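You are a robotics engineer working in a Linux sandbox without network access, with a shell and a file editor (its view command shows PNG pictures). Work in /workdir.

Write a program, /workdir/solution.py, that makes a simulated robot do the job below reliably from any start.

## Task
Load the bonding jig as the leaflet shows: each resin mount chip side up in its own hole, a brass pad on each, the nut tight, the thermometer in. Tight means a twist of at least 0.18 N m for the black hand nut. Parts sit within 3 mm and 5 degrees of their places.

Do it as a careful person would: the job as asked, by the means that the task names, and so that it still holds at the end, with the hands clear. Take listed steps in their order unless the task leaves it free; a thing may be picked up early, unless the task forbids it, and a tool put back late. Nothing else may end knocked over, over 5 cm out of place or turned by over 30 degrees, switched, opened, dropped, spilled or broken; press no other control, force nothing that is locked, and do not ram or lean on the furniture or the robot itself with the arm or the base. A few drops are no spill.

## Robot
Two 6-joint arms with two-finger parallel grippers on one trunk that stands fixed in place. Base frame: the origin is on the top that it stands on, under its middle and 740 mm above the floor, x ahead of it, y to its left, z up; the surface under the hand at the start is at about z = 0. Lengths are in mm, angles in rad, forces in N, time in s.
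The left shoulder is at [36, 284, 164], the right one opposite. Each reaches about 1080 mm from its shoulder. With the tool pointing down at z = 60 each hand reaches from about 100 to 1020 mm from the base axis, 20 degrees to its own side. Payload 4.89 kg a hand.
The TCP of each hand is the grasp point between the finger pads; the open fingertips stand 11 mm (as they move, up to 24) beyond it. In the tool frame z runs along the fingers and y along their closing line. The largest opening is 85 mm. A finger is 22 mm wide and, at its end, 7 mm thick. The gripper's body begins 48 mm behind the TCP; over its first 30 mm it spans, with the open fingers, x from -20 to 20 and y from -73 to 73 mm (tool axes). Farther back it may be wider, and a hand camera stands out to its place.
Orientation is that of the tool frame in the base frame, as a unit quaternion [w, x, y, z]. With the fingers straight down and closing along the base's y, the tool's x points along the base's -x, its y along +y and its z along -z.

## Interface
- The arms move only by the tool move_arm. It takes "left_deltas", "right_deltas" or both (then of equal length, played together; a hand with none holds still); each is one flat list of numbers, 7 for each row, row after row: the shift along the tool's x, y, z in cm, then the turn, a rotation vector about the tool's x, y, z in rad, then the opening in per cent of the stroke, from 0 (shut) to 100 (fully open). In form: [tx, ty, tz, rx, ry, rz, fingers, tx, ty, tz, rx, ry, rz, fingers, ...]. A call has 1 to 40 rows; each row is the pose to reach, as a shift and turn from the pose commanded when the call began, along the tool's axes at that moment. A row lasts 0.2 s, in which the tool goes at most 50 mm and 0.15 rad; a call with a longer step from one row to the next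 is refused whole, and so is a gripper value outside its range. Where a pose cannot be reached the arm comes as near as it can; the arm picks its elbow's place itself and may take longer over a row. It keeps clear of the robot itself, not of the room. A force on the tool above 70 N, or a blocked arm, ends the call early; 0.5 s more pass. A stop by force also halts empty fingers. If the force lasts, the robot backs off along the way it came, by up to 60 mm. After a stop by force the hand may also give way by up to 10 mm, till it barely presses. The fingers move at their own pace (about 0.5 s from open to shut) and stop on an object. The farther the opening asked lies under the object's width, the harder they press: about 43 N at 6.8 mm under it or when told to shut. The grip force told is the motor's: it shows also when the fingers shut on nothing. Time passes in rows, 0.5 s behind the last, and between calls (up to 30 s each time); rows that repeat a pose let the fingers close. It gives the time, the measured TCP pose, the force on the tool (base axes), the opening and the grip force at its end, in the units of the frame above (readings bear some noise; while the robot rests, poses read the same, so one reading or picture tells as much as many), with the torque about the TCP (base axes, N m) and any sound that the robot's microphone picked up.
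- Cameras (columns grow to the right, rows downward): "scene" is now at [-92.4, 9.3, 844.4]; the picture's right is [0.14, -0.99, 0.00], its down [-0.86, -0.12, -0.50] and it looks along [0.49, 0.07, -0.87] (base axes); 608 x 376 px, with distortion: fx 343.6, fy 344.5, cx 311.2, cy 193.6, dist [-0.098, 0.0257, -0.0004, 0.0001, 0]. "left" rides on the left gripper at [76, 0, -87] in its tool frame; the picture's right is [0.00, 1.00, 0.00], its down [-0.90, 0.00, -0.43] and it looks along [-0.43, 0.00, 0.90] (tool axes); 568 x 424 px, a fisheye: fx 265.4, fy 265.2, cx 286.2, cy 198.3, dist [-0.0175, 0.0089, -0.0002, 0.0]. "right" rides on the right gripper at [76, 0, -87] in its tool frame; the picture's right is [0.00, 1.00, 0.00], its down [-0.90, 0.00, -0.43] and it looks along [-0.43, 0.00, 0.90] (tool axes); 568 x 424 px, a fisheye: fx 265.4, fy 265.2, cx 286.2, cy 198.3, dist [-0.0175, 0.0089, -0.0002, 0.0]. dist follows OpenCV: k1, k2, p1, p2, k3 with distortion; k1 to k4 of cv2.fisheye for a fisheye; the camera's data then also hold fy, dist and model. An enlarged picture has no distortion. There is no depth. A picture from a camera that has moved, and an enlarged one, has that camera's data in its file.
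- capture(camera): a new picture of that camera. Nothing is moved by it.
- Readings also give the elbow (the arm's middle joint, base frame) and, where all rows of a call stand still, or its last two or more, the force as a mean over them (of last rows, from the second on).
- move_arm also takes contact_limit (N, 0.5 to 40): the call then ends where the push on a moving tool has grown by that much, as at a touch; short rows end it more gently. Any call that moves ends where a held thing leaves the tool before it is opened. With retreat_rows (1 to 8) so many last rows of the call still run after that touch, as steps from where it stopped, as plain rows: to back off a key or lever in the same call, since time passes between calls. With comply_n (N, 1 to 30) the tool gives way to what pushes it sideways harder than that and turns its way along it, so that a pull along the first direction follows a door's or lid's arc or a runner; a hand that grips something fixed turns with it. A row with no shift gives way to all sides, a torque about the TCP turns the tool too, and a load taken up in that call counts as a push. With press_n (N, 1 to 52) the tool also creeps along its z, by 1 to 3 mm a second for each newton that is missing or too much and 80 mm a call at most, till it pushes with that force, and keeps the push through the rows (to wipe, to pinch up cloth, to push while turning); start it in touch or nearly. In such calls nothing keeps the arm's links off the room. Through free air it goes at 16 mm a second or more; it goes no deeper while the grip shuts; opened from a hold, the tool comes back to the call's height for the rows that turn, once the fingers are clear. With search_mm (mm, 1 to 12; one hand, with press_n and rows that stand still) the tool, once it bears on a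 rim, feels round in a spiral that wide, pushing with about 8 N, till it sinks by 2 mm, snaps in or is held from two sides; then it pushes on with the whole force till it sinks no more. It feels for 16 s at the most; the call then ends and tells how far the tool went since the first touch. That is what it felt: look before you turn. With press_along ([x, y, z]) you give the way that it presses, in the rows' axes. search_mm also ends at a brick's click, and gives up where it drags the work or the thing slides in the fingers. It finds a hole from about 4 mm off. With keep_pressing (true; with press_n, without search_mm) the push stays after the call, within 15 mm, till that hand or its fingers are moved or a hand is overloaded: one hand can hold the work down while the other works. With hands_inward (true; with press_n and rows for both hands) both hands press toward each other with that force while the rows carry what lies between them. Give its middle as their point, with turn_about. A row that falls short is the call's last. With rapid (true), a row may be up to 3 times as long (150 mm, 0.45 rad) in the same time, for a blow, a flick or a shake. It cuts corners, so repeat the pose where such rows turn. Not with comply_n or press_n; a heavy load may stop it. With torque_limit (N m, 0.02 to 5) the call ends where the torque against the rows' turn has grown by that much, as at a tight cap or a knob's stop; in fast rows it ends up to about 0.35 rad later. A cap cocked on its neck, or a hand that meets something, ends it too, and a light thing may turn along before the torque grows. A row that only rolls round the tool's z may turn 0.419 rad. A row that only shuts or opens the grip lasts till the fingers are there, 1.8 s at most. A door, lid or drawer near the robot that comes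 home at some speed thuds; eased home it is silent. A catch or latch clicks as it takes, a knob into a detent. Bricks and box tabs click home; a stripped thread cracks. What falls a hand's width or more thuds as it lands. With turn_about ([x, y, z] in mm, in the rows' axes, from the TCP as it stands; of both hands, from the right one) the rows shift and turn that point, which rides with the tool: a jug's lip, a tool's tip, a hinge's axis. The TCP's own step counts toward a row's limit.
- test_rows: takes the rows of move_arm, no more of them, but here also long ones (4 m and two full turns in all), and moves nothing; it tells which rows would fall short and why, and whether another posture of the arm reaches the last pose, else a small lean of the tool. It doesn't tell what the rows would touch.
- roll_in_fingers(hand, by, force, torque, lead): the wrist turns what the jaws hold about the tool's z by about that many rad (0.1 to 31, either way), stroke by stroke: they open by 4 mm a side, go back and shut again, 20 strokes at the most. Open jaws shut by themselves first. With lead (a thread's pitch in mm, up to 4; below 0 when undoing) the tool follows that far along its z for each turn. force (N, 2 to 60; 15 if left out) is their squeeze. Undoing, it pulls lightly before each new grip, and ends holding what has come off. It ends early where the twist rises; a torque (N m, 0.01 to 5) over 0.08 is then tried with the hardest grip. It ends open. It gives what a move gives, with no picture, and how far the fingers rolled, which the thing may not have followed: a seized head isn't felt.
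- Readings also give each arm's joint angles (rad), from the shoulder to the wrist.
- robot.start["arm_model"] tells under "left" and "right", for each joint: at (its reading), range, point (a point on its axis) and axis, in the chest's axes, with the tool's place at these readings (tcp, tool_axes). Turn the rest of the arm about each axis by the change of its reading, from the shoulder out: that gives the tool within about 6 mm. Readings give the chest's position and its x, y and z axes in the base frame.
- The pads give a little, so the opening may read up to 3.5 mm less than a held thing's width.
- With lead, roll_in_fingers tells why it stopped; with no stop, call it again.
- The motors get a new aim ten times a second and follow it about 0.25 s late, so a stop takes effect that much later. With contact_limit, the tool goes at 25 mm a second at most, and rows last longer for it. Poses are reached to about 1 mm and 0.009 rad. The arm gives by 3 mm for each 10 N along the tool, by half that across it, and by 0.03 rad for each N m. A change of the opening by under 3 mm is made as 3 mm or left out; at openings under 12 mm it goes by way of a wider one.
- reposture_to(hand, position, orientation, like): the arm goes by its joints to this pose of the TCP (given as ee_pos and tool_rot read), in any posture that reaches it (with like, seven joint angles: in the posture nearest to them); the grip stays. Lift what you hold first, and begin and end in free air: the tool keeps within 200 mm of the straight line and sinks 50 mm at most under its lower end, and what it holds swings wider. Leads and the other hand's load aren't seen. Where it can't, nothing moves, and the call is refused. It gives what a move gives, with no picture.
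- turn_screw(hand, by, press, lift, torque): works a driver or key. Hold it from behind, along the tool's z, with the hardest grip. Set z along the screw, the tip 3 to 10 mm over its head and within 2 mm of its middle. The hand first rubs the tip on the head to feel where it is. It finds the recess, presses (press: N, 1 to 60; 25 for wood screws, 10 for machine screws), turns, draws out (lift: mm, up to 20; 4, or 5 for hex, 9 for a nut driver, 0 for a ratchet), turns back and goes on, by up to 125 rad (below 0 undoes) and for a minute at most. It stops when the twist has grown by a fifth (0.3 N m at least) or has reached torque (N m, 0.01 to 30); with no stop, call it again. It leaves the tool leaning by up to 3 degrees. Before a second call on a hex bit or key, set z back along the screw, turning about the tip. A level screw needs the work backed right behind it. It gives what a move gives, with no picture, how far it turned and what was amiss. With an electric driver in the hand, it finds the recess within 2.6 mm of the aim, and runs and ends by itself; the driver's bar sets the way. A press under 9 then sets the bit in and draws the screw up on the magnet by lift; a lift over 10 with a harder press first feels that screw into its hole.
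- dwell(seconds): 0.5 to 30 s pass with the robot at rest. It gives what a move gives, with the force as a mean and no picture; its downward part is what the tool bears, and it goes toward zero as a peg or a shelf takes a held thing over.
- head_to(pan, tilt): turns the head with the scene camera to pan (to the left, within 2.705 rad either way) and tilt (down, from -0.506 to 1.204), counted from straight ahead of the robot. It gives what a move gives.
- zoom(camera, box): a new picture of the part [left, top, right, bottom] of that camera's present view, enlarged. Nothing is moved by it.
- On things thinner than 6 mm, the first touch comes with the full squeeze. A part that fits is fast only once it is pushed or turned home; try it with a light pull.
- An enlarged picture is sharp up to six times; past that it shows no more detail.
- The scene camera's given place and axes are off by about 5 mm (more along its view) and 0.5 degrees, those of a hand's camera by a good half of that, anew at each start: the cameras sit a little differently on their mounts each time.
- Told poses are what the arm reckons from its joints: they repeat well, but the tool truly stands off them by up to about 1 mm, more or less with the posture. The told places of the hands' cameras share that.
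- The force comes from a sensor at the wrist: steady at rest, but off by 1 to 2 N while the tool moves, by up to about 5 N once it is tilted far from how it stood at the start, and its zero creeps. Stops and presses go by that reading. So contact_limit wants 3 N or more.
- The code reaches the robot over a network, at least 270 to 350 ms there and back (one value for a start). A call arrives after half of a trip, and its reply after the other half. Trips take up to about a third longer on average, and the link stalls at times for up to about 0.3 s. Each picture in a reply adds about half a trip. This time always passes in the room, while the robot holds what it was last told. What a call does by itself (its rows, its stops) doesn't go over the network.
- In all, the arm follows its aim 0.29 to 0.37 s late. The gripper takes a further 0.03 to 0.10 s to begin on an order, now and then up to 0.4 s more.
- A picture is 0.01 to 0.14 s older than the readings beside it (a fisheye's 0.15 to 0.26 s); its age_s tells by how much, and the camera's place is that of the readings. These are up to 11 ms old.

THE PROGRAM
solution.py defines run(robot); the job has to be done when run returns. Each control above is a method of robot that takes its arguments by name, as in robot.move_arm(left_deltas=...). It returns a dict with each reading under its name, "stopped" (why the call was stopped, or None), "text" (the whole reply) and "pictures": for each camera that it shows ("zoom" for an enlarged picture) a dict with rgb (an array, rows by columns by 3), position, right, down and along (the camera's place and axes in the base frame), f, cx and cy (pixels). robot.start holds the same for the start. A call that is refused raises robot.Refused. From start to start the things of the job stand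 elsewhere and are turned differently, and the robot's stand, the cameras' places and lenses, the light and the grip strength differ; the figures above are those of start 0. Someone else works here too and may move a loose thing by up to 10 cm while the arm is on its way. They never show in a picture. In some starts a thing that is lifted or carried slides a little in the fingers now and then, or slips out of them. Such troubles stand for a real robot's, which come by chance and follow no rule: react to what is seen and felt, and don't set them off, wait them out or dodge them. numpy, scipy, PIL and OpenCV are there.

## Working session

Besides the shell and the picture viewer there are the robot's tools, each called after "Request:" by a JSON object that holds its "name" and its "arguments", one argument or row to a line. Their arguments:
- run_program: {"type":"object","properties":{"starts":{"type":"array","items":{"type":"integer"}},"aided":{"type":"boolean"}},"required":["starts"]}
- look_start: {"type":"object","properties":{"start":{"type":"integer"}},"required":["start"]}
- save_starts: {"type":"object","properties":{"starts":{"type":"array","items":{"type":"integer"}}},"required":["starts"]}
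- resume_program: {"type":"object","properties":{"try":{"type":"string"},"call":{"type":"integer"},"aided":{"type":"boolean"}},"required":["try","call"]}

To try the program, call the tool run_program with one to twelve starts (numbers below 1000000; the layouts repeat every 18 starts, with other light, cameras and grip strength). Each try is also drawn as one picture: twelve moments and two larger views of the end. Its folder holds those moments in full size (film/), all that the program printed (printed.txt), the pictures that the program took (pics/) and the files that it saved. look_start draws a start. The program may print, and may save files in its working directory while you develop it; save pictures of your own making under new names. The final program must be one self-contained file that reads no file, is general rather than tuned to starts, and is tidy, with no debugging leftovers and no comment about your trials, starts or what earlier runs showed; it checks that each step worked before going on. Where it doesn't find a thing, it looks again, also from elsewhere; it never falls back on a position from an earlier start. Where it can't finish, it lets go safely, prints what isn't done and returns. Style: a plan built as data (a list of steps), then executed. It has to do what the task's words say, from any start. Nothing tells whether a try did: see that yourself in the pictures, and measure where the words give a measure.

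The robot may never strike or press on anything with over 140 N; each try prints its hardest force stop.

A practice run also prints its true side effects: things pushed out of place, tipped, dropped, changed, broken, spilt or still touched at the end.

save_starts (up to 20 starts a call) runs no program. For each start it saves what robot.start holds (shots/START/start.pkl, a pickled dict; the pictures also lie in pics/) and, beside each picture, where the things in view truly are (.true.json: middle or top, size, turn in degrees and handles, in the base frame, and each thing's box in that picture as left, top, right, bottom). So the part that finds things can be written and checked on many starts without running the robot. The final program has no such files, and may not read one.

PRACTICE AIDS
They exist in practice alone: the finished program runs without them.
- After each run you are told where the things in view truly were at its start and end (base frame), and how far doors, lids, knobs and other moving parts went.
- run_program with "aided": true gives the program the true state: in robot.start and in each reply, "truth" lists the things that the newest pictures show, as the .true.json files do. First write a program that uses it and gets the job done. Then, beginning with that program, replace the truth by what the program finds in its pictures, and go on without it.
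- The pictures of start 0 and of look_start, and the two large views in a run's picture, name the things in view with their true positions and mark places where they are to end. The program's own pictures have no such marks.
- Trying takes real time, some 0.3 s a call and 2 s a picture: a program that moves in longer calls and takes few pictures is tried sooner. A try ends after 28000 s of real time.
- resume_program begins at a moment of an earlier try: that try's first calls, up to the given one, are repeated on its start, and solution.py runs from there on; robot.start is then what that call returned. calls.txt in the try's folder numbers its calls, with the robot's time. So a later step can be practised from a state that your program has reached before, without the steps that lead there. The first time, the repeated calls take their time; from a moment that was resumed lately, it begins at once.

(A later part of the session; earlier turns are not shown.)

```bash
cd /workdir; cat src/g_job.py
```

```text
# ---------------------------------------------------------------------------------------------
# The job

@dataclass(eq=False)
class Step:
    """What to do (a method of Job) with which part, and where it is then, in the jig's frame."""
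    action: str
    part: str
    kind: Kind = None
    colour: str = None
    seat: tuple = None
    hand: str = None

    def __str__(self):
        return f"{self.action} the {self.part}"


PLAN = [
    Step("find", "jig"),
    Step("prepare", "right hand", hand="right"),
    Step("prepare", "left hand", hand="left"),
    Step("place", "locating disc", DISCS, "pale", (0, 0, BED)),
    *[Step("place", f"{colour} mount", MOUNTS, colour, (*hole_place(k), BED))
      for k, colour in enumerate(MOUNTS.colours)],
    *[Step("place", f"pad on the {colour} mount", PADS, "brass", (*hole_place(k), BED + 17))
      for k, colour in enumerate(MOUNTS.colours)],
    Step("place", "pressure plate", PLATES, "pale", (0, 0, BED + 29)),
    Step("place", "buffer sleeve", SLEEVES, "red", (0, 0, BED + 51)),
    Step("place", "washer", WASHERS, "pale", (0, 0, BED + 67)),
    Step("place", "hand nut", NUTS, "black", (0, 0, BED + 80)),
    Step("tighten", "hand nut", NUTS, "black", (0, 0, BED + 72)),
    Step("place", "thermometer", THERMOMETERS, "pale", (*WELL_AT, BED + 2.3)),
]
TRIES = 10
TWIST = 0.3
JIG_SPREAD = (30, 30, 1.5, 0.003, 0.003, 0.3)
DISC_PLAY = (0.7, 0.7, 1e-4, 1e-6, 1e-6, 0.01)
# Where to look for a part, from the jig's middle, with y toward the part's own tray.
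LOOKOUTS = ((0, 255), (130, 180), (30, 420), (-110, 130), (0, 0), (0, -255), (130, -180), (-110, -130), (30, -420))


class Job:
    """Carries out steps.  arms[0] is the working arm, and `grasp` the transfer that it began last."""

    def __init__(self, robot):
        self.robot = robot
        self.scene = Scene()
        self.arms = [Arm(robot, name) for name in HANDS]
        self.done = []
        self.grasp = self.trouble_at = None

    @property
    def arm(self):
        return self.arms[0]

    def seat(self, step):
        return self.scene.jig @ Pose(step.seat)

    def execute(self, plan):
        """Do the first step that isn't done, again and again; returns the steps that are left."""
        tries = Counter()
        while (left := [step for step in plan if step not in self.done]) and tries[left[0]] < TRIES:
            step = left[0]
            note("==", step)  # dbg
            try:
                tries[step] += 1
                if self.trouble_at is not None:
                    self.recover(step)
                if [s for s in plan if s not in self.done] == left:
                    getattr(self, step.action)(step)
                    dump(self)  # dbg
            except (*MISHAPS, self.robot.Refused) as trouble:
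                print(f"While trying to {step}: {trouble}")
                isinstance(trouble, Trouble) or note("TROUBLE crash", __import__("traceback").format_exc().replace("\n", " | "))  # dbg
                note("TROUBLE", trouble, self.arm.pose.p)  # dbg
                self.trouble_at = self.arm.pose.p * (1, 1, 0)
        return left

    # -- Getting ready

    def find(self, step):
        """Lift both hands out of the view, and find the jig from the head."""
        for arm in self.arms:
            arm.go(Pose((*arm.pose.p[:2], max(arm.pose.p[2], 420)), arm.pose.R))
        for arm in self.arms:
            arm.follow([arm.arc(arm.pose, self.parking(arm))])
        for look in (None, (0, 1.05), (0.4, 1.0), (-0.4, 1.0)):
            if look:
                self.robot.head_to(pan=look[0], tilt=look[1])
            if self.scene.find_jig_and_leaflet(View(self.robot.capture(camera="scene")["pictures"]["scene"])):
                return self.done.append(step)
        raise Trouble("the jig and its leaflet were not seen")

    def prepare(self, step):
        """Calibrate a hand's camera, and note what lies on its side."""
        self.take_turn(next(arm for arm in self.arms if arm.name == step.hand))
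        self.calibrate()
        self.survey(self.scene.jig.p + self.arm.side * 255 * EY)
        self.done.append(step)

    @staticmethod
    def parking(arm):
        return Pose(arm.foot * (1, 1, 0) + (500, 50 * arm.side, 440), hand_axes(0))

    def take_turn(self, arm):
        """Make this the working arm, with the other one out of its way."""
        if arm is not self.arm:
            self.park()
            self.arms.reverse()

    def park(self):
        if apart(self.arm.pose, self.parking(self.arm))[0] > 20:
            self.arm.travel(self.parking(self.arm), self.scene.relief())

    def calibrate(self):
        """Learn how the hand's camera sits, from the bare base seen from three sides."""
        arm, scene = self.arm, self.scene
        for _ in range(3):
            views = []
            for yaw in (-2.1, 0, 2.1):
                arm.travel(Pose(scene.jig.p + 205 * EZ, hand_axes(yaw - 0.6 * arm.side)), scene.relief())
                if not views:
                    self.find_jig(quarters=4)
                views.append(arm.look(scene.jig.p + 30 * EZ, 130))
            error, jig = calibrate(views, scene.jig)
            fits = [refine(view, Body(BASE, jig), spread=JIG_SPREAD) for view in views]
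            note("calibrated", arm.name, error.p, rotvec_of(error.R) * 1000, jig.p, jig.yaw, [(round(f.quality, 2), f.pose.p - jig.p) for f in fits])  # dbg
            if all(fit.quality > 0.5 and apart(fit.pose, jig)[0] < 1.5 for fit in fits):
                arm.mount_error, scene.jig = error, jig
                return
        raise Trouble(f"the {arm.name} camera could not be calibrated")

    # -- Looking

    def find_jig(self, quarters=1):
        """Find the jig in a wide picture, wherever it has been pushed."""
        scene = self.scene
        view, shape = self.arm.look(scene.jig.p, 300), scene.assembly().shape
        guesses = [upright(p, scene.jig.yaw + 0.1 * k) for p in tiles(scene.jig.p, 110, 110, 55) for k in range(-3, 4)]
        rough = locate(view, shape, guesses, 40, spread=STANDING).pose
        fit = max((refine(view, Body(shape, rough @ upright((0, 0, 0), k * np.pi / 2)), spread=STANDING)
                   for k in range(quarters)), key=lambda fit: fit.quality)
        note("find_jig", fit.pose.p, fit.pose.yaw, fit.quality)  # dbg
        show("findjig", view, [Body(shape, fit.pose)])  # dbg
        if fit.quality < 0.35:
            raise Trouble("the jig was not found")
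        scene.jig = upright(fit.pose.p * (1, 1, 0), fit.pose.yaw)

    def vantage(self, relief, start, body):
        """The hand's pose near start from which its camera sees most of a body."""
        def worth(pose):
            if arm.posture(pose)[1] < 0 or relief.lift(pose.to_world(points), 12) > -10:
                return -np.inf
            return np.log(len(arm.eye(pose).outline(body, spacing=6)[0]) + 1) - 0.004 * apart(pose, start)[0]

        arm = self.arm
        points = arm.points(arm.load)
        shifts = [0 * EX, 60 * EZ] + [r * heading(a) for r in (60, 120) for a in np.arange(8) * np.pi / 4]
        return max((start.shifted(shift) for shift in shifts), key=worth)

    def measure_jig(self, hand):
        """Look at the jig from near a pose given in its frame, till it is seen where it is thought to be."""
        arm, scene = self.arm, self.scene
        for _ in range(4):
            relief, believed = scene.relief(), scene.jig
            arm.travel(self.vantage(relief, believed @ hand, scene.assembly()), relief)
            view = arm.look(believed.p + 35 * EZ, 125)
            fit = locate(view, BASE, [believed], 10, [scene.stack()], JIG_SPREAD)
            note("jig", fit.pose.p, fit.pose.yaw, rotvec_of(swing(EZ, fit.pose.axis)) * 1000, fit.quality, fit.count)  # dbg
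            show("jig", view, [Body(BASE, fit.pose)], [scene.stack()])  # dbg
            if fit.quality < 0.5:
                arm.travel(Pose(believed.p + 260 * EZ, arm.pose.R), relief)
                self.find_jig()
                continue
            scene.jig = upright(fit.pose.p * (1, 1, 0), fit.pose.yaw)
            if level_distance(fit.pose.p, believed.p) < 3:
                return view, fit.pose
        raise Trouble("the jig could not be measured")

    def measure_load(self):
        """See how the part really sits in the fingers."""
        arm = self.arm
        shape, believed = arm.load.shape, arm.pose @ arm.load.pose
        view = arm.look(middle_of(Body(shape, believed)), 1.1 * shape.radius + 22)
        view.blockers.pop()
        fit = fit_in_fingers(view, Body(shape, believed), arm.pose, arm.width)
        show("load", view, [Body(shape, fit.pose)])  # dbg
        held = arm.pose.inverse() @ fit.pose  # dbg
        note("load", held.p - arm.load.pose.p, np.degrees(rotvec_of(held.R @ arm.load.pose.R.T)), fit.quality, fit.count, arm.width)  # dbg
        if fit.quality < 0.35:
            raise Trouble("it could not be made out in the fingers")
        # One picture tells the depth to about 2 mm only: unless the part slid, the grasp tells it better.
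        seen, height = middle_of(Body(shape, fit.pose)), middle_of(Body(shape, believed))[2]
        slid = abs(seen[2] - height) > 2.2 or shape is THERMOMETER
        pose = fit.pose if slid else fit.pose.shifted(view.at_height(seen, height) - seen)
        arm.load = Body(shape, arm.pose.inverse() @ pose)
        if shape is MOUNT and fit.pose.axis @ unit(view.camera.p - fit.pose.p) > 0.4 and not view.chip_shows(fit.pose):
            raise Trouble("its chip is not on top")

    def survey(self, middle, faintest=0.16):
        """Look down on the table round a point, and closely at every spot with that much clutter."""
        scene, relief = self.scene, self.scene.relief()
        options = [(abs(yaw) + lean + level_distance(middle, arm.foot) / 200, arm,
                    Pose(middle * (1, 1, 0) + 20 * heading(yaw) + 290 * EZ, hand_axes(yaw, lean)))
                   for arm in self.arms for yaw in np.arange(-5, 7) * np.pi / 6 for lean in (0, 0.3)]
        for _, arm, pose in sorted(options, key=lambda option: option[0]):
            if arm.posture(pose)[1] > 0 and relief.lift(pose.to_world(arm.points()), 12) < -10:
                self.take_turn(arm)
                arm.travel(pose, relief)
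                scene.survey(arm.look, middle, faintest)
                to_place = [step.kind for step in PLAN if step.action == "place" and step not in self.done]
                scene.keep_likeliest(Counter(to_place + [HOLDERS]))
                note("survey", middle, [(KINDS.index(s.kind), s.colour, s.pose.p.round(), round(np.degrees(s.pose.tilt)), round(s.merit, 2)) for s in scene.loose])  # dbg
                return

    def seek(self, step):
        """The step's part as last seen; if there is no sure sighting of it, look round for one."""
        side = 1 if step.kind in (DISCS, MOUNTS, THERMOMETERS) else -1
        for lookout in (*LOOKOUTS, None):
            seen = self.scene.sighting(step.kind, step.colour, self.seat(step).p)
            if seen and (seen.merit > 0.53 or not lookout):
                return seen
            if lookout:
                self.survey(self.scene.jig.p + vec(*lookout, 0) * (1, side, 1), faintest=0.1)
        raise Trouble("it was not found")

    def check(self, step, looks=(None, 0, 1.6, -1.6)):
        """Note a step as done if a picture, from here or from some side, shows its part in its seat."""
        scene, shape = self.scene, step.kind.shape
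        scene.seated[step.part] = Body(shape, Pose(step.seat))
        self.done = [other for other in self.done if other is not step]
        try:
            for yaw in looks:
                if yaw is not None:
                    self.measure_jig(Pose((*step.seat[:2], POST_TOP + 60), hand_axes(yaw)))
                view = self.arm.look(scene.jig.to_world(middle_of(scene.seated[step.part])), shape.radius + 25)
                if scene.confirm(view, step.part, step.kind, step.colour):
                    self.done.append(step)
                    return True
            return False
        finally:
            if all(other.part != step.part for other in self.done):
                del scene.seated[step.part]

    # -- Handling

    def choose(self, relief, options):
        """The first of some transfers that the robot itself says it can carry out."""
        tried = {arm: [] for arm in self.arms}
        for transfer in options:
            arm, pick, place = transfer.arm, transfer.pick, transfer.place
            if len(tried[arm]) > 10 or any(apart(pick, other)[1] < 0.3 for other in tried[arm]):
                continue
            tried[arm].append(pick)
            over_pick, over_place = pick.shifted(EZ * HOVER), place.shifted(EZ * HOVER)
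            try:
                legs = [*arm.route(arm.pose, over_pick, relief), straight(over_pick, pick),
                        *arm.route(pick, over_place, relief), straight(over_place, place)]
            except Trouble:
                continue
            self.take_turn(arm)
            counts = (1, 12, 1, 1, 1, 12, 1, 1)
            if arm.reaches([leg(k / count) for leg, count in zip(legs, counts) for k in range(1, count + 1)]):
                note("transfer", arm.name, "cost", transfer.cost, "hold", transfer.hold.cost, transfer.hold.width, "lean", np.pi - pick.tilt, np.pi - place.tilt, "tilt", transfer.seen.pose.tilt, transfer.goal.pose.tilt, transfer.goal.pose.p.round())  # dbg
                return transfer
            note("unreachable", arm.name, transfer.cost)  # dbg
        return None

    def to_seat(self, step, seen):
        """A transfer straight to the seat.  A washer is gripped at its full depth for that."""
        kind, relief = seen.kind, self.scene.relief(seen)
        holds = [hold for hold in seating_holds(kind) if kind is not WASHERS or not hold.cost]
        goal = Goal(0, self.seat(step), kind.play, max(POST_TOP + 15 - step.seat[2], HOVER))
        return self.choose(relief, transfers(list(self.arms), relief, seen, holds, [goal], kind.shape.symmetry))

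    def to_tray(self, seen):
        """A transfer to a roomy place on a tray, which leaves the part as near upright as may be."""
        kind, relief = seen.kind, self.scene.relief(seen)
        goals = rests(self.arms, relief, kind, self.scene.free_spots(relief, kind.shape.radius))
        return self.choose(relief, transfers(list(self.arms), relief, seen, shifting_holds(kind), goals))

    def next_transfer(self, step, seen):
        """The transfer that seats a part, or else one that makes this easier; tells which of the two."""
        strays = [other for other in self.scene.strays() if other.kind is not seen.kind]
        fallen = seen.pose.tilt > 0.6 and seen.kind is not THERMOMETERS
        if not strays and not fallen and (transfer := self.to_seat(step, seen)):
            return transfer, True
        beside = sorted((other for other in self.scene.loose if other.kind.depths and other is not seen
                         and level_distance(other.middle, seen.middle) < 50 + other.kind.shape.radius),
                        key=lambda other: level_distance(other.middle, seen.middle))
        for part in strays + [seen] + beside:
            if transfer := self.to_tray(part):
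                return transfer, False
        self.scene.loose.remove(seen)
        raise Trouble("there is no way to take hold of it")

    def approach(self, step):
        """Bring a hand over the part that is to be moved next, measure it afresh and plan its transfer."""
        for _ in range(5):
            seen = self.seek(step)
            transfer, _ = self.next_transfer(step, seen)
            part = transfer.seen
            self.arm.travel(transfer.pick.shifted(EZ * HOVER), self.scene.relief())
            if not self.scene.examine(self.arm.look(part.middle, part.kind.shape.radius + 30), part):
                self.survey(part.middle)
                continue
            transfer, seating = self.next_transfer(step, seen)
            if transfer.seen is part:
                return transfer, seating
        raise Trouble("it was not where it seemed to be")

    def pick(self, transfer):
        arm, scene = self.arm, self.scene
        seen, hold, pose = transfer.seen, transfer.hold, transfer.pick
        arm.opening = open_width(hold)
        relief = scene.relief()
        above = max(relief.lift(pose.to_world(hand_points(round(hold.width))[0]), 8), 0) + 8
        arm.travel(pose.shifted(EZ * HOVER), relief)
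        arm.go(pose.shifted(EZ * above))
        if seen.kind is WASHERS:
            if arm.feel(pose.shifted(-5 * EZ), limit=5, step=1.2):
                arm.go(arm.pose.shifted(EZ * (fingertip(hold.width) - fingertip(arm.width) + 0.3)))
        else:
            arm.feel(pose, step=5)
        if apart(arm.pose, pose)[0] > 3:
            raise Trouble("the fingers met something")
        arm.set_opening(0)
        note("grip", arm.width, arm.pose.p - pose.p, arm.force)  # dbg
        if not hold.width - 4 < arm.width < hold.width + 2.5:
            raise Trouble("the fingers did not get hold of it")
        planned, held = pose.inverse() @ seen.pose, arm.pose.inverse() @ seen.pose
        arm.load, self.grasp = Body(seen.kind.shape, held.shifted((planned.p - held.p) * EY)), transfer
        scene.loose.remove(seen)
        if seen.kind is THERMOMETERS and seen.pose.tilt < 0.2:
            scene.loose.append(Sighting(HOLDERS, seen.pose, 0.0, {"black": 0.0}))

    def hand_for(self, target, planned):
        """The hand's pose that brings its load to a target, as near to the planned one as its symmetry allows."""
        shape, held = self.arm.load
        spin = (target.inverse() @ planned @ held).yaw
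        if shape.symmetry < NUT.symmetry:
            spin -= wrap(spin, 2 * np.pi / shape.symmetry)
        return target @ upright((0, 0, 0), spin) @ held.inverse()

    def find_seat(self, step, place):
        """Where a step's seat is now, seen from above a pose of the hand (in the jig's frame)."""
        view, jig = self.measure_jig(place.shifted(EZ * (POST_TOP + 15 - step.seat[2])))
        if step.kind in (MOUNTS, PADS):
            disc = refine(view, Body(self.scene.stack().shape, jig), [Body(BASE, jig)], DISC_PLAY)
            note("guide", disc.pose.to_world(vec(*step.seat)) - jig.to_world(vec(*step.seat)), disc.quality, disc.count)  # dbg
            jig = disc.pose if disc.quality > 0.4 else jig
        return upright(jig.to_world(vec(*step.seat)), jig.yaw)

    def set_in(self, step, place):
        """Carry the load to the jig and lower it into its seat."""
        arm, scene, kind = self.arm, self.scene, step.kind
        place = scene.jig.inverse() @ place
        for _ in range(3):
            seat = self.find_seat(step, place)
            self.measure_load()
            relief, goal = scene.relief(), self.hand_for(seat, scene.jig @ place)
            if hand_lift(relief, self.grasp.hold, goal.shifted(EZ * kind.play), 0) > 2 or arm.posture(goal)[1] < -5:
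                raise Trouble("it sits badly in the fingers")
            entry = relief.lift(seat.to_world(part_points(kind.shape)), 4)
            arm.travel(goal.shifted(EZ * (entry + 25)), relief)
            arm.go(goal.shifted(EZ * (entry + 10)))
            touched = arm.feel(goal.shifted(-7 * EZ), step=3 if entry > 20 else 2)
            note("lowered", touched, arm.pose.p - goal.p, arm.force, "entry", entry)  # dbg
            highest = kind.play + (1.6 if kind is PADS else 2.8)
            if (arm.pose.p - goal.p)[2] > highest:
                arm.search(3)
                note("searched", arm.pose.p - goal.p, arm.force)  # dbg
            if touched and -5 < (arm.pose.p - goal.p)[2] < highest:
                return
        raise Trouble("it did not go into its seat")

    def let_go(self, opening):
        """Open the fingers that far and draw the hand straight up, till it is clear."""
        arm = self.arm
        arm.load = None
        arm.set_opening(min(opening, FULL_OPENING))
        rise = self.scene.relief().lift(arm.pose.to_world(arm.points()), 6)
        arm.go(arm.pose.shifted(EZ * max(rise + 8, 45)))
        arm.opening = FULL_OPENING

    def set_down(self, goal):
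        """Put the load down on a tray, with the hand at about that pose."""
        arm, seen = self.arm, self.grasp.seen
        arm.travel(goal.shifted(22 * EZ), self.scene.relief())
        arm.feel(goal.shifted(-10 * EZ), limit=5)
        seen.pose = settled(Body(seen.kind.shape, arm.pose @ arm.load.pose), TRAY_FLOOR, seen.kind.lying)
        self.scene.loose.append(seen)
        self.let_go(open_width(self.grasp.hold))

    def put_back(self):
        """Get rid of a load safely: set it down as near upright as the hand can, or else as it hangs."""
        arm, kind, relief = self.arm, self.grasp.seen.kind, self.scene.relief()
        spots = self.scene.free_spots(relief, kind.shape.radius)
        hold = self.grasp.hold._replace(pose=arm.load.pose.inverse())
        ways = placings(arm, relief, hold, rests(self.arms, relief, kind, spots), ROUND)
        as_it_hangs = resting(kind.shape, (arm.pose @ arm.load.pose).R, spots[0]) @ hold.pose
        self.set_down(min(ways, key=lambda way: way[0] + 0.1 * apart(arm.pose, way[3])[1])[3] if ways else as_it_hangs)

    def make_safe(self):
        """Empty the working hand and take it out from between things."""
        if self.arm.load:
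            self.put_back()
        elif self.scene.jig:
            self.let_go(self.arm.width + 2 * FINGER_GAP)

    def recover(self, step):
        """After a trouble: see that what could have been knocked still sits, and what lies round there."""
        self.make_safe()
        if step.kind:
            if level_distance(self.trouble_at, self.scene.jig.p) < 170:
                self.measure_jig(Pose(EZ * (POST_TOP + 70), hand_axes(0)))
                exposed = [other for other in self.done if other.kind is PADS and step.kind in (PADS, PLATES)]
                for other in exposed:
                    self.check(other)
            self.survey(self.trouble_at)
        self.trouble_at = None

    # -- The steps

    def place(self, step):
        """Fetch a part and set it into its seat.  If that can't be done in one go, only make it easier."""
        seen = self.seek(step)
        if max(apart(seen.pose, self.seat(step))[0] / 4, seen.pose.tilt / 0.1) < 1 and self.check(step, (0, 1.6)):
            return self.scene.loose.remove(seen)
        transfer, seating = self.approach(step)
        self.pick(transfer)
        if not seating:
            return self.set_down(transfer.place)
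        self.set_in(step, transfer.place)
        self.let_go(open_width(transfer.hold))
        if not self.check(step):
            raise Trouble("it does not sit in its seat")

    def tighten(self, step):
        """Run the nut down its thread and turn it till the wrist feels the twist."""
        arm, scene = self.arm, self.scene
        hold, relief = top_hold(NUTS, 6, 0), scene.relief()
        grip = min((pose for _, pose in ways_round(Pose(step.seat), hold, NUTS.sides, 0.2)),
                   key=lambda pose: pose_cost(arm, relief, hold, (scene.jig @ pose).shifted(HOVER * EZ), 0))
        grip = self.measure_jig(grip.shifted(HOVER * EZ))[1] @ grip
        grip = Pose(grip.p, swing(grip.axis, -EZ) @ grip.R)
        arm.opening = open_width(hold) + 6
        arm.travel(grip.shifted(45 * EZ), scene.relief())
        arm.go(grip.shifted(25 * EZ))
        if arm.feel(grip, step=5):
            raise Trouble("the fingers met something")
        tight = any(arm.roll(TWIST) for _ in range(5))
        self.let_go(arm.opening)
        if not (tight and self.check(step)):
            raise Trouble("it did not come down tight")


def run(robot):
    robot = Logged(robot)  # dbg
    job = Job(robot)
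    left = job.execute(PLAN)
    try:
        if left:
            job.make_safe()
        if job.scene.jig:
            job.park()
    except (*MISHAPS, robot.Refused) as trouble:
        print(f"While clearing the hands: {trouble}")
    print("Not done: " + "; ".join(map(str, left)) if left else "The jig is loaded.")
    finish()  # dbg
```

```bash
cd /workdir; cat src/a_head.py src/f_grasp.py
```

```text
"""Load the bonding jig as its leaflet shows.

The job is the list PLAN, one step for each part.  A step finds its part with the hand cameras,
picks it up, measures how it sits in the fingers, sets it in under force control and checks the
result in a picture.  Lengths are in mm and angles in rad, in the robot's base frame.
"""
from collections import Counter, namedtuple
from dataclasses import dataclass, field
from functools import cached_property, lru_cache

import cv2
import numpy as np
from scipy.spatial.transform import Rotation

EX, EY, EZ = np.eye(3)
HANDS = ("left", "right")


class Trouble(Exception):
    """Something did not work out; the step may be tried again."""


# A picture that shows too little can also upset the numerics.
MISHAPS = (Trouble, ValueError, IndexError, ZeroDivisionError, cv2.error)


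# ---------------------------------------------------------------------------------------------
# Poses

def vec(*values):
    return np.array(values, float)


def unit(v):
    return v / np.maximum(np.linalg.norm(v, axis=-1, keepdims=True), 1e-12)


def wrap(angle, period=2 * np.pi):
    return (angle + period / 2) % period - period / 2


def heading(angle):
    return vec(np.cos(angle), np.sin(angle), 0)


def turn(rotvec):
    return cv2.Rodrigues(np.asarray(rotvec, float))[0]


def rotvec_of(matrix):
    return Rotation.from_matrix(matrix).as_rotvec()


def swing(a, b):
    """The shortest rotation that takes the direction a to b."""
    axis = np.cross(a, b)
    size = np.linalg.norm(axis)
    return turn((axis / size if size > 1e-9 else EX) * np.arctan2(size, np.dot(a, b)))


class Pose:
    """A place p with axes R."""

    def __init__(self, p=(0, 0, 0), R=None):
        self.p = np.array(p, float)
        self.R = np.eye(3) if R is None else R

    def __matmul__(self, other):
        return Pose(self.p + self.R @ other.p, self.R @ other.R)

    def inverse(self):
        return Pose(-self.R.T @ self.p, self.R.T)

    def to_world(self, points):
        return points @ self.R.T + self.p

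    def to_local(self, points):
        return (points - self.p) @ self.R

    def shifted(self, by):
        return Pose(self.p + by, self.R)

    def turned(self, matrix, about):
        return Pose(about + matrix @ (self.p - about), matrix @ self.R)

    @property
    def axis(self):
        return self.R[:, 2]

    @property
    def tilt(self):
        return float(np.arccos(np.clip(self.R[2, 2], -1, 1)))

    @property
    def yaw(self):
        level = swing(self.axis, EZ) @ self.R
        return float(np.arctan2(level[1, 0], level[0, 0]))


def apart(a, b):
    """The distance and the angle between two poses."""
    return vec(np.linalg.norm(a.p - b.p), np.arccos(np.clip((np.sum(a.R * b.R) - 1) / 2, -1, 1)))


def level_distance(a, b):
    return float(np.hypot(*(a - b)[:2]))


def upright(p, yaw=0.0):
    return Pose(p, turn(EZ * yaw))


def hand_axes(yaw, lean=0.0):
    """Fingers down and the camera toward -heading(yaw); lean > 0 tips the wrist that way too."""
    return turn(EZ * yaw) @ turn(-EY * lean) @ np.diag([-1.0, 1.0, -1.0])




# ---------------------------------------------------------------------------------------------
# Choosing how to hold a part

# A hold is the tool's pose in the part's frame; the fingers need `margin` round them.  A goal is where the
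# part is to go; it may be let go `play` above that, and the hand has to be able to come from `rise` above.
Hold = namedtuple("Hold", "cost width pose margin", defaults=(1,))
Goal = namedtuple("Goal", "cost pose play rise", defaults=(0.5, 65.0))
Transfer = namedtuple("Transfer", "cost arm seen hold pick goal place")
FINGER_GAP = 3.5
HOVER = 65.0
LEANS = (0, -0.2, 0.2, -0.4, 0.4, -0.55, 0.55, -0.7, 0.7, -0.8, 0.8)  # below 0, the camera sees a part from above
STEEPEST_LEAN = 1.15
LEAN_COST = 2.5


def top_hold(kind, depth, lean, cost=0.0):
    """A hold from above, with the fingers' lowest corner at that depth."""
    axes = hand_axes(0, lean)
    aside = np.sign(lean) * min(15 * abs(np.sin(lean)), 6, 1.4 * kind.shape.radius - 15.5)
    height = depth + (11 - abs(aside)) * abs(np.sin(lean))
    pose = Pose(EZ * height - axes @ vec(aside, 0, fingertip(kind.width)), axes)
    return Hold(cost, kind.width, pose, 5 if kind is WASHERS and lean else 1)


def seating_holds(kind):
    """The holds with which a part can go into its seat."""
    return [top_hold(kind, depth, lean, rank) for rank, depth in enumerate(kind.depths) for lean in LEANS]


def shifting_holds(kind):
    """Holds with which a part can be moved or turned over: across its widest drum, or by its faces."""
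    def holds(width, middle, axes, bite, cost=1):
        return [Hold(cost + (abs(aside) + less) / 8, width,
                     Pose(EZ * middle - axes @ vec(aside, 0, fingertip(width) - bite + less), axes))
                for less in (0, 4) for aside in (0, 6, -6)]

    found, height = seating_holds(kind), kind.shape.height
    if kind in (*LARGE_KINDS, WASHERS):
        return found
    drum = max(kind.shape.drums, key=lambda drum: drum.r)
    for lean in np.arange(-15, 17) * np.pi / 16:
        found += holds(2 * drum.r, (drum.lo + drum.hi) / 2, hand_axes(0, lean), 3 + 5 * abs(np.sin(lean)))
    for twist in (-0.3, 0.3, -0.6, 0.6):
        # In a narrow place the fingers may come askew to a lying part; they square it as they shut.
        askew = hand_axes(0, kind.lying) @ turn(EZ * twist)
        found += holds(2 * drum.r, (drum.lo + drum.hi) / 2, askew, 3.5, 3 + 3 * abs(twist))
    lo, hi, bite = {PADS: (drum.lo, drum.hi, -8), THERMOMETERS: (drum.lo, drum.hi, -3.5)}.get(kind, (0, height, 7))
    for way in (-1, 1):
        found += holds(hi - lo, (lo + hi) / 2, turn(EX * way * np.pi / 2), bite, 1 if bite > 0 else 4)
    return found


def open_width(hold):
    return round(hold.width + 2 * FINGER_GAP)


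def hand_lift(relief, hold, pose, margin):
    """How far the hand, open or shut on a part, would have to rise to be clear."""
    (open_fingers, rest), shut_fingers = hand_points(open_width(hold)), hand_points(round(hold.width))[0]
    return max(relief.lift(pose.to_world(np.vstack([open_fingers, shut_fingers])), margin) + 0.3,
               relief.lift(pose.to_world(rest), margin + 5) + 5)


def pose_cost(arm, relief, hold, pose, rise=HOVER):
    """How awkward a pose of the hand is, there and `rise` above; infinite if it can't be taken."""
    roll, slack = arm.posture(pose)
    if slack < 0 or hand_lift(relief, hold, pose, hold.margin) > 0:
        return np.inf
    slack = min(slack, arm.posture(pose.shifted(EZ * rise))[1])
    if slack < 0:
        return np.inf
    tight = sum(hand_lift(relief, hold, pose, margin) > 0 for margin in (2, 4))
    lean = np.pi - pose.tilt
    stretch = level_distance(pose.p, arm.foot) / 850
    return LEAN_COST * lean ** 2 + 0.4 * tight + 0.6 * max(0, 1 - slack / 40) + 2 * stretch ** 4 + 0.03 * roll ** 2


@lru_cache(maxsize=None)
def spins(sides):
    return np.array([turn(EZ * 2 * np.pi * k / sides) for k in range(sides)])


def ways_round(pose, hold, sides, slant):
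    """The hand's poses (with their side's number) for a hold from each side of a part at a pose.

    Left out are those that lean too far, or whose closing line is more than `slant` off level.
    """
    axes = pose.R @ spins(sides) @ hold.pose.R
    fit = (axes[:, 2, 2] < -np.cos(STEEPEST_LEAN)) & (np.abs(axes[:, 2, 1]) < np.sin(slant))
    return [(k, Pose(pose.to_world(spins(sides)[k] @ hold.pose.p), axes[k])) for k in np.flatnonzero(fit)]


def placings(arm, relief, hold, goals, sides):
    """The ways to bring a held part to some goal, as (cost, side, goal, the hand's pose)."""
    ways = [(goal.cost + pose_cost(arm, relief, hold, pose.shifted(EZ * goal.play), goal.rise), k, goal, pose)
            for goal in goals for k, pose in ways_round(goal.pose, hold, sides, 0.2)]
    return [way for way in ways if way[0] < np.inf]


def transfers(arms, relief, seen, holds, goals, symmetry=ROUND):
    """The ways to take a part from where it lies to one of the goals, roughly the best first."""
    def least_cost(hold, tier):
        lean = np.pi - hold.pose.tilt
        return hold.cost + tier[0].cost + LEAN_COST * sum((lean - p.tilt) ** 2 for p in (seen.pose, tier[0].pose))

    @lru_cache(maxsize=None)
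    def pickings(arm, hold):
        ways = [(pose_cost(arm, relief, hold, pose), k, pose) for k, pose in ways_round(seen.pose, hold, sides, 0.6)]
        return [way for way in ways if way[0] < np.inf]

    sides, tiers, waiting = seen.kind.sides, {}, []
    stride = max(1, sides // symmetry)
    for goal in sorted(goals, key=lambda goal: goal.cost):
        tiers.setdefault(round(goal.pose.tilt, 2), []).append(goal)
    pairs = sorted(((hold, tier) for hold in holds for tier in tiers.values()), key=lambda pair: least_cost(*pair))
    for (hold, tier), following in zip(pairs, pairs[1:] + [None]):
        for arm in arms:
            places = placings(arm, relief, hold, tier, sides) if pickings(arm, hold) else []
            for pick_cost, k, pick in pickings(arm, hold):
                base = hold.cost + pick_cost + 0.06 * apart(arm.pose, pick)[1] + 0.3 * (arm is not arms[0])
                options = [Transfer(base + cost + 0.06 * apart(pick, place)[1], arm, seen, hold, pick, goal, place)
                           for cost, m, goal, place in places if (m - k) % stride == 0]
                waiting += sorted(options, key=lambda transfer: transfer.cost)[:1]
        waiting.sort(key=lambda transfer: transfer.cost)
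        while waiting and (not following or waiting[0].cost <= least_cost(*following) + 0.8):
            yield waiting.pop(0)


def rests(arms, relief, kind, spots):
    """Goals on the trays: from the cheap ones a part tips upright, from the others it has to be turned further."""
    def goals_at(spot, yaw, costs):
        return [Goal(cost, resting(kind.shape, tipped(yaw, tilt), spot)) for tilt, cost in costs.items()]

    def next_cost(lying):
        return min([8] + [pose_cost(arm, relief, hold, pick) for hold in righting_holds for arm in arms
                          for _, pick in ways_round(lying, hold, kind.sides, 0.2)
                          if np.pi - pick.tilt < kind.lying])

    righting_holds = [hold for hold in shifting_holds(kind)
                      if hold.cost <= 1 and abs(np.pi - hold.pose.tilt + 0.8 - kind.lying) < 0.1]
    goals = []
    for spot in spots:
        goals += goals_at(spot, 0, {0: 0, np.pi: 16})
        for yaw in np.arange(12) * np.pi / 6 if kind not in LARGE_KINDS else ():
            again = 4 + next_cost(resting(kind.shape, tipped(yaw, kind.lying), spot))
            goals += goals_at(spot, yaw, {0.3: 0.5, 0.55: 1.2, **dict.fromkeys((1.3, np.pi / 2, 1.85), again + 1),
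                                          kind.lying: again})
    return [goal for goal in goals if kind is not THERMOMETERS or goal.pose.tilt > 1]
```

```bash
cd /workdir; cat src/d_arm.py; ls runs | tail -12; grep -n -A14 "== place the washer" runs/022_start61/log.txt | head -70
```

```text
# ---------------------------------------------------------------------------------------------
# Free room

class Relief:
    """How high things stand on the table, on a millimetre grid."""
    CORNER = vec(0, -750)

    def __init__(self, bodies):
        self.heights = np.zeros((1550, 850), np.float32)
        self._grown = {}
        for points in sorted(solids(bodies), key=lambda points: points[:, 2].max()):
            hull = cv2.convexHull(np.round((points[:, :2] - self.CORNER) * 16).astype(np.int32))
            cv2.fillConvexPoly(self.heights, hull, float(points[:, 2].max()), shift=4)

    def under(self, points, margin=0):
        """The greatest height within margin of each point."""
        if margin not in self._grown:
            disc = cv2.getStructuringElement(cv2.MORPH_ELLIPSE, (2 * margin + 1,) * 2)
            self._grown[margin] = cv2.dilate(self.heights, disc)
        cells = np.clip(points[..., :2] - self.CORNER + 0.5, 0, np.subtract(self.heights.shape[::-1], 1)).astype(int)
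        return self._grown[margin][cells[..., 1], cells[..., 0]]

    def lift(self, points, margin):
        """How far the points would have to rise to be clear of everything."""
        return float((self.under(points, margin) - points[:, 2]).max())


# ---------------------------------------------------------------------------------------------
# The arms

UPPER_ARM, FOREARM, SIDE_OFFSET, WRIST_LINK, TOOL_LENGTH = 425.0, 392.0, 134.0, 100.0, 242.0
FULL_OPENING = 85
# Points on the hand (tool frame), and how far each has to stay from the axes of the arm's own links.
HAND_SPOTS = np.array([(0, 0, 0), (0, 0, -70), (0, 0, -130), (80, 0, -100), (0, 0, -242), (0, 50, -60), (0, -50, -60)])
HAND_ROOM = vec(115, 140, 162, 120, 178, 124, 124)


def distance_to_segment(points, a, b):
    share = np.clip((points - a) @ (b - a) / ((b - a) @ (b - a)), 0, 1)
    return np.linalg.norm(points - a - share[:, None] * (b - a), axis=1)


def straight(start, end):
    """A leg of a path: a function from 0..1 to poses."""
    rotation = rotvec_of(end.R @ start.R.T)
    return lambda t: Pose(start.p + t * (end.p - start.p), turn(t * rotation) @ start.R)


def paced(leg, step):
    """A leg as one pose for each row, with a gentle start and end."""
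    marks = [leg(t) for t in np.linspace(0, 1, 9)]
    rows = 8 * max(max(apart(a, b) / (step, 0.125)) for a, b in zip(marks, marks[1:]))
    count = int(np.ceil(1.3 * rows + 0.01))
    return [leg(t - 0.6 * t * (1 - t) * (1 - 2 * t)) for t in np.arange(1, count + 1) / count]


class Arm:
    """One arm with its hand and camera.  `load` is what the fingers hold, in the tool frame."""

    def __init__(self, robot, name):
        self.robot, self.name = robot, name
        self.side = 1 if name == "left" else -1
        self.foot = vec(*robot.start["arm_model"][name]["point"][0]) + robot.start["chest position"]
        self.read(robot.start)
        self.lens = robot.start["pictures"][name]
        self.mount = self.pose.inverse() @ camera_pose(self.lens)
        self.mount_error = Pose()
        self.opening = FULL_OPENING
        self.load = None

    def read(self, reply):
        w, x, y, z = reply[self.name + "_tool_rot"]
        self.pose = Pose(reply[self.name + "_ee_pos"], Rotation.from_quat([x, y, z, w]).as_matrix())
        self.width = reply[self.name + "_grip_width"]
        self.force = vec(*reply[self.name + "_wrist_force"])
        return reply

    def posture(self, pose):
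        """The last joint's angle at a pose, and the slack (mm) left to the arm's limits."""
        wrist = pose.p - TOOL_LENGTH * pose.axis - self.foot
        distance = np.hypot(*wrist[:2])
        ahead = heading(np.arctan2(wrist[1], wrist[0]) + self.side * np.arcsin(SIDE_OFFSET / max(distance, 135)))
        right = vec(ahead[1], -ahead[0], 0)
        link = unit(np.cross(right, pose.axis))
        out, up = (wrist - WRIST_LINK * link) @ ahead, (wrist - WRIST_LINK * link)[2]
        cosine = (out ** 2 + up ** 2 - UPPER_ARM ** 2 - FOREARM ** 2) / (2 * UPPER_ARM * FOREARM)
        bend = np.arccos(np.clip(cosine, -1, 1))
        pitch = np.arctan2(out, up) - np.arctan2(FOREARM * np.sin(bend), UPPER_ARM + FOREARM * np.cos(bend))
        roll = np.arctan2(-link @ pose.R[:, 1], -link @ pose.R[:, 0])
        shoulder = self.side * SIDE_OFFSET * right
        elbow = shoulder + UPPER_ARM * (np.sin(pitch) * ahead + np.cos(pitch) * EZ)
        spots = pose.to_world(HAND_SPOTS) - self.foot
        room = min((distance_to_segment(spots, a, b) - HAND_ROOM).min()
                   for a, b in ((-self.foot[2] * EZ, 0 * EZ), (0 * EZ, 1.12 * shoulder), (shoulder, elbow)))
        room = min(room, np.hypot(*(spots[:, :2] + self.foot[:2] * (0, 2)).T).min() - 230)
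        return roll, min(room, distance - 210, 400 * (2.78 - bend), 200 * (bend - 0.4), 200 * (2.98 - abs(roll)))

    def arc(self, start, end, bulge=0.0, floor=-np.inf):
        """A leg as the joints would take it: round the arm's foot, and never past the wrist's stop."""
        def polar(pose):
            wrist = pose.p - TOOL_LENGTH * pose.axis - self.foot
            bearing = np.arctan2(wrist[1], wrist[0])
            local = turn(-EZ * bearing) @ pose.R
            tip = rotvec_of(swing(-EZ, local[:, 2]))
            roll = self.posture(pose)[0]
            yaw = roll + wrap(Pose(R=turn(-tip) @ local @ hand_axes(0)).yaw - roll)
            return vec(bearing, np.hypot(*wrist[:2]), max(pose.p[2], floor), yaw, *tip)

        def leg(t):
            bearing, distance, z, yaw, *tip = first + t * (last - first)
            axes = turn(EZ * bearing) @ turn(tip) @ hand_axes(yaw)
            place = self.foot + (distance + 4 * t * (1 - t) * bulge) * heading(bearing) + TOOL_LENGTH * axes[:, 2]
            return Pose((*place[:2], z), axes)

        first, last = polar(start), polar(end)
        return leg

    def points(self, load=None):
        """Points of the hand and of a load, in the tool frame."""
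        fingers, rest = hand_points(FULL_OPENING)
        clouds = [fingers[::5], hand_points(30)[0][::5], rest]
        return np.vstack(clouds + ([load.pose.to_world(part_points(load.shape))] if load else []))

    def route(self, start, end, relief, load=None):
        """The legs up, across and down from start to end, over whatever stands between them."""
        points = self.points(load)
        for bulge in (0, 60, 130):
            marks = paced(self.arc(start, end, bulge), 25)
            floor = max(pose.p[2] + relief.lift(pose.to_world(points), 12) + 12 for pose in [start] + marks)
            across = self.arc(start, end, bulge, floor)
            least = min(0, self.posture(start)[1], self.posture(end)[1]) - 5
            if all(self.posture(pose)[1] > least for pose in paced(across, 40)):
                return [straight(start, across(0)), across, straight(across(1), end)]
        raise Trouble(f"no way for the {self.name} arm")

    def rows(self, poses):
        steps = [self.pose.inverse() @ pose for pose in poses]
        return {self.name + "_deltas": [float(v) for step in steps
                                        for v in (*step.p / 10, *rotvec_of(step.R), self.opening / 0.85)]}

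    def reaches(self, poses):
        return f"{self.name} hand would fall short" not in self.robot.test_rows(**self.rows(poses))

    def play(self, poses, **options):
        """Run through the poses, one a row; tells why it stopped early, if it did."""
        while poses:
            count = next((k for k, pose in enumerate(poses[:40]) if apart(self.pose, pose)[1] > 2.9), 40)
            chunk, poses = poses[:count], poses[count:]
            reply = self.read(self.robot.move_arm(**self.rows(chunk), **options))
            if self.load and (self.width < 8 or "left the tool" in (reply["stopped"] or "")):
                self.load = None
                raise Trouble("it slipped out of the fingers")
            if reply["stopped"]:
                return reply["stopped"]
            if poses and max(apart(self.pose, chunk[-1]) / (8, 0.02)) > 1:
                return "the arm fell short"
        return None

    def follow(self, legs, step=38):
        """Go along a path through free air."""
        poses = [pose for leg in legs if max(apart(leg(0), leg(1)) / (0.1, 1e-3)) > 1 for pose in paced(leg, step)]
        stopped = self.play(poses + [legs[-1](1)] * 2)
        if stopped or max(apart(self.pose, legs[-1](1)) / (5, 0.03)) > 1:
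            raise Trouble(f"the {self.name} arm did not arrive ({stopped})")

    def go(self, end, step=38):
        self.follow([straight(self.pose, end)], step)

    def travel(self, end, relief):
        self.follow(self.route(self.pose, end, relief, self.load), 30 if self.load else 38)

    def feel(self, end, limit=7.0, step=2.0):
        """Creep to a pose, or as far as the first touch; tells whether it touched."""
        leg, count = straight(self.pose, end), int(apart(self.pose, end)[0] / step) + 1
        return self.play([leg(k / count) for k in range(1, count + 1)] + [end], contact_limit=limit) is not None

    def search(self, width):
        """Press straight down and feel round for a hole."""
        self.play([self.pose] * 2, press_n=9, search_mm=width, press_along=list(self.pose.R.T @ -EZ))

    def roll(self, torque):
        """Screw on what lies between the fingers for a while; tells whether it came tight."""
        reply = self.read(self.robot.roll_in_fingers(hand=self.name, by=31, torque=torque, lead=THREAD_PITCH))
        note("roll", self.pose.p, self.width, self.force, reply["fingers rolled"], reply["strokes"])  # dbg
        if reply["stopped"] and "rose to the torque" not in reply["stopped"]:
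            raise Trouble(reply["stopped"])
        return bool(reply["stopped"])

    def set_opening(self, opening):
        self.opening = opening
        self.play([self.pose] * 2)

    def in_the_way(self, pose):
        held = [Body(self.load.shape, pose @ self.load.pose)] if self.load else []
        return [Body(gripper(round(self.width)), pose)] + held

    def eye(self, pose):
        return Eye(self.lens, pose @ self.mount @ self.mount_error, self.in_the_way(pose))

    def look(self, point, radius):
        """An enlarged picture of what lies within radius of a point."""
        reply = self.robot.zoom(camera=self.name, box=self.eye(self.pose).box_round(point, radius))
        return View(reply["pictures"]["zoom"], self.mount_error, self.in_the_way(self.pose))
019_start30
019_start32
020_start22
020_start23
021_start26
021_start29
021_start36
021_start43
022_start34
022_start35
022_start47
022_start61
458: 327  635.5  972 == place the washer
459- 328  635.5  974 transfer right cost 1.203 hold 1 27.800 lean 0.000 0.000 tilt 0.000 0.000 [341,-220,8]
460- 330  642.2  980 examine [472.08,-394.64,8.00] [0.55,-0.23,0.00] 0.000 0.774 pale
461- 330  642.2  980       pic dbg/112_examine
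462- 331  642.2  982 transfer right cost 1.188 hold 1 27.800 lean 0.000 0.000 tilt 0.000 0.000 [341,-220,8]
463- 336  653.8  994 grip 0.000 [0.42,0.64,2.02] [-2.10,1.10,5.60]
464- 336  653.8  994 TROUBLE the fingers did not get hold of it [472.50,-394,37.10]
465: 336  653.8  994 == place the washer
466- 340  660.3 1004 spot [472.50,-398,18] 0.598
467- 341  660.3 1006 chip 107.016
468- 341  660.3 1006 chip 69.867
469- 341  660.3 1007    identify ((5 0 0.870) (7 180 0.660) (7 0 0.570) (2 0 0.360))
470- 341  660.3 1007       pic dbg/113_identify
471- 341  660.3 1007 spot [412.50,-406,18] 0.478
472- 342  660.3 1009    identify ((6 0 0.910) (6 177 0.500) (3 3 0.420) (3 179 0.170))
473- 342  660.3 1009       pic dbg/114_identify
474- 343  660.3 1011    identify ((6 0 0.910) (6 177 0.510) (3 3 0.410) (3 179 0.170))
475- 343  660.3 1011       pic dbg/115_identify
476- 343  660.3 1011 spot [480.50,-406,18] 0.304
477- 344  660.3 1012 chip 114.254
478- 344  660.3 1013 chip 112.817
479- 344  660.3 1013 chip 113.720
--
527: 364  710.3 1076 == place the washer
528- 365  710.3 1076 transfer right cost 0.274 hold 0 27.800 lean 0.000 0.000 tilt 0.000 0.000 [341,-30,88]
529- 367  712.4 1079 examine [340.60,-220.20,8.00] [0.17,-0.24,-0.00] 0.000 0.839 pale
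530- 367  712.4 1079       pic dbg/126_examine
531- 368  712.4 1080 transfer right cost 0.274 hold 0 27.800 lean 0.000 0.000 tilt 0.000 0.000 [341,-30,88]
532- 373  723.7 1092 grip 28.100 [0.10,0.40,-0.58] [-0.70,1.30,0.50]
533- 375  728.4 1100 jig [340.73,-29.66,-0.18] -0.001 [-0.12,0.07,0] 0.881 177
534- 375  728.4 1100       pic dbg/127_jig
535- 376  728.4 1102       pic dbg/128_load
536- 376  728.4 1102 load [0.38,0.27,-0.77] [0.01,1.52,-0.03] 0.894 192 28.100
537- 379  737.0 1116 lowered True [0.55,0.27,0.09] [-1.30,1,1.60] entry 28.179
538- 382  740.4 1126 confirm [0.16,0.14,-0.36] 2.737 0.895 172
539- 382  740.4 1126       pic dbg/129_confirm
540- 382  740.4 1126 == place the hand nut
541- 383  740.4 1127 transfer right cost 0.295 hold 0 36.700 lean 0.000 0.000 tilt 0.000 0.000 [341,-30,101]
```

```bash
cd /workdir; sed -n 479,527p runs/022_start61/log.txt | cut -c1-220; grep -n -A8 "== place the washer" runs/022_start47/log.txt | cut -c1-200| head -40; grep -n "WASHER" src/*.py | cut -c1-200
```

```text
 344  660.3 1013 chip 113.720
 344  660.3 1014    identify ((7 0 0.580) (6 173 0.320) (7 88 0.240) (8 0 0.100))
 344  660.3 1014       pic dbg/116_identify
 345  660.3 1017 chip 108.040
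 345  660.3 1018 chip 108.866
 345  660.3 1018 chip 106.770
 345  660.3 1019    identify ((7 0 0.590) (6 164 0.330) (7 87 0.260) (3 130 0.180))
 345  660.3 1019       pic dbg/117_identify
 345  660.3 1019 spot [480.50,-162,18] 0.296
 346  660.3 1021 chip 6.128
 346  660.3 1021 chip 11.772
 346  660.3 1021 chip 8.425
 346  660.3 1023    identify ((2 129 0.260) (3 124 0.220) (7 68 0.180) (7 73 0.140))
 346  660.3 1023       pic dbg/118_identify
 346  660.3 1023 spot [704.50,-318,10] 0.286
 347  660.3 1026 chip 3.726
 347  660.3 1026 chip 7.594
 347  660.3 1027    identify ((2 90 0.370) (6 90 0.330) (7 90 0.240) (2 92 0.220))
 347  660.3 1027       pic dbg/119_identify
 348  660.3 1029 chip 4.205
 348  660.3 1029 chip 3.340
 348  660.3 1030    identify ((2 90 0.300) (7 180 0.190) (3 90 0.170) (7 90 0.130))
 348  660.3 1030       pic dbg/120_identify
 348  660.3 1030 spot [420.50,-402,18] 0.280
 349  660.3 1033 chip 5.522
 349  660.3 1033 chip 3.420
 349  660.3 1034    identify ((2 93 0.220) (7 88 0.190) (7 92 0.140) (2 91 0.090))
 349  660.3 1034       pic dbg/121_identify
 349  660.3 1034 spot [484.50,-410,18] 0.264
 350  660.3 1037 chip 103.920
 350  660.3 1037 chip 57.240
 350  660.3 1037 chip 103.349
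 350  660.3 1037 chip 100.053
 350  660.3 1039    identify ((7 87 0.440) (7 88 0.160) (8 0 0.150) (4 87 0.080))
 350  660.3 1039       pic dbg/122_identify
 351  660.3 1041 chip 104.962
 351  660.3 1042 chip 63.288
 351  660.3 1042 chip 7.655
 351  660.3 1042 chip 99.218
 351  660.3 1043    identify ((2 93 0.530) (7 87 0.380))
 351  660.3 1043       pic dbg/123_identify
 351  660.3 1043       pic dbg/124_survey
 351  660.3 1043 survey [472.50,-394,0] ((5 pale [469,-390,8] 0 0.870) (6 black [393,-397,8] 0 0.910) (7 pale [473,121,8] 0 0.800) (8 black [404,131,8] 0 0.840))
 352  660.3 1046 transfer right cost 1.167 hold 1 27.800 lean 0.000 0.000 tilt 0.000 0.000 [341,-220,8]
 354  688.0 1050 examine [469.47,-390.30,8.00] [-0.00,-0.58,-0.00] 0.000 0.817 pale
 354  688.0 1050       pic dbg/125_examine
 355  688.0 1052 transfer right cost 1.167 hold 1 27.800 lean 0.000 0.000 tilt 0.000 0.000 [341,-220,8]
 360  699.6 1062 grip 27.600 [-0.07,0.40,0.02] [-1,1.40,0.50]
 364  710.3 1076 == place the washer
545: 354  661.0 1033 == place the washer
546- 356  667.4 1039 transfer right cost 1.750 hold 1 27.800 lean 0.000 0.000 tilt 0.000 0.000 [299,-20,8]
547- 358  672.3 1044 examine [514.78,-196.12,8.00] [0.78,0.06,0.00] 0.000 0.830 pale
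548- 358  672.3 1044       pic dbg/130_examine
549- 359  672.3 1046 transfer right cost 1.452 hold 1 27.800 lean 0.000 0.000 tilt 0.000 0.000 [299,-20,8]
550- 364  684.4 1058    STOPPED move_arm stopped in row 2 (right hand): the held thing left the tool; the commanded pose is now the measured one
551- 364  684.4 1058 grip 0.000 [0.42,0.12,1.42] [0.60,0,0.10]
552- 364  684.4 1058 TROUBLE the fingers did not get hold of it [515.20,-196,36.50]
553: 364  684.4 1058 == place the washer
554- 368  690.6 1068 spot [519.20,-192,18] 0.590
555- 369  690.6 1070 chip 56.808
556- 369  690.6 1071    identify ((5 0 0.730) (7 0 0.540) (7 180 0.530) (4 8 0.480))
557- 369  690.6 1071       pic dbg/131_identify
558- 369  690.6 1071 spot [431.20,-136,18] 0.376
559- 370  690.6 1073    identify ((6 0 0.860) (6 180 0.360) (3 0 0.270) (3 180 0.100))
560- 370  690.6 1073       pic dbg/132_identify
561- 370  690.6 1073 spot [527.20,36,18] 0.349
src/b_shapes.py:79:WASHER = Shape(drums=[Drum(13.8, 0, 5)], rings=[Ring(5.2, 0), Ring(5.2, 5)])
src/e_scene.py:41:WASHERS = Kind(WASHER, ("pale",), (25,), 27.8, (0.9, 3.4))
src/e_scene.py:46:SMALL_KINDS = (MOUNTS, PADS, SLEEVES, WASHERS, NUTS, THERMOMETERS, HOLDERS)
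src/e_scene.py:138:        elif kind in (SLEEVES, WASHERS) and pose.tilt > np.pi / 2:
src/e_scene.py:307:        crooked = fit.pose.tilt > (0.13 if kind is WASHERS else 0.055)
src/f_grasp.py:24:    return Hold(cost, kind.width, pose, 5 if kind is WASHERS and lean else 1)
src/f_grasp.py:40:    if kind in (*LARGE_KINDS, WASHERS):
src/g_job.py:31:    Step("place", "washer", WASHERS, "pale", (0, 0, BED + 67)),
src/g_job.py:274:        holds = [hold for hold in seating_holds(kind) if kind is not WASHERS or not hold.cost]
src/g_job.py:322:        if seen.kind is WASHERS:
```

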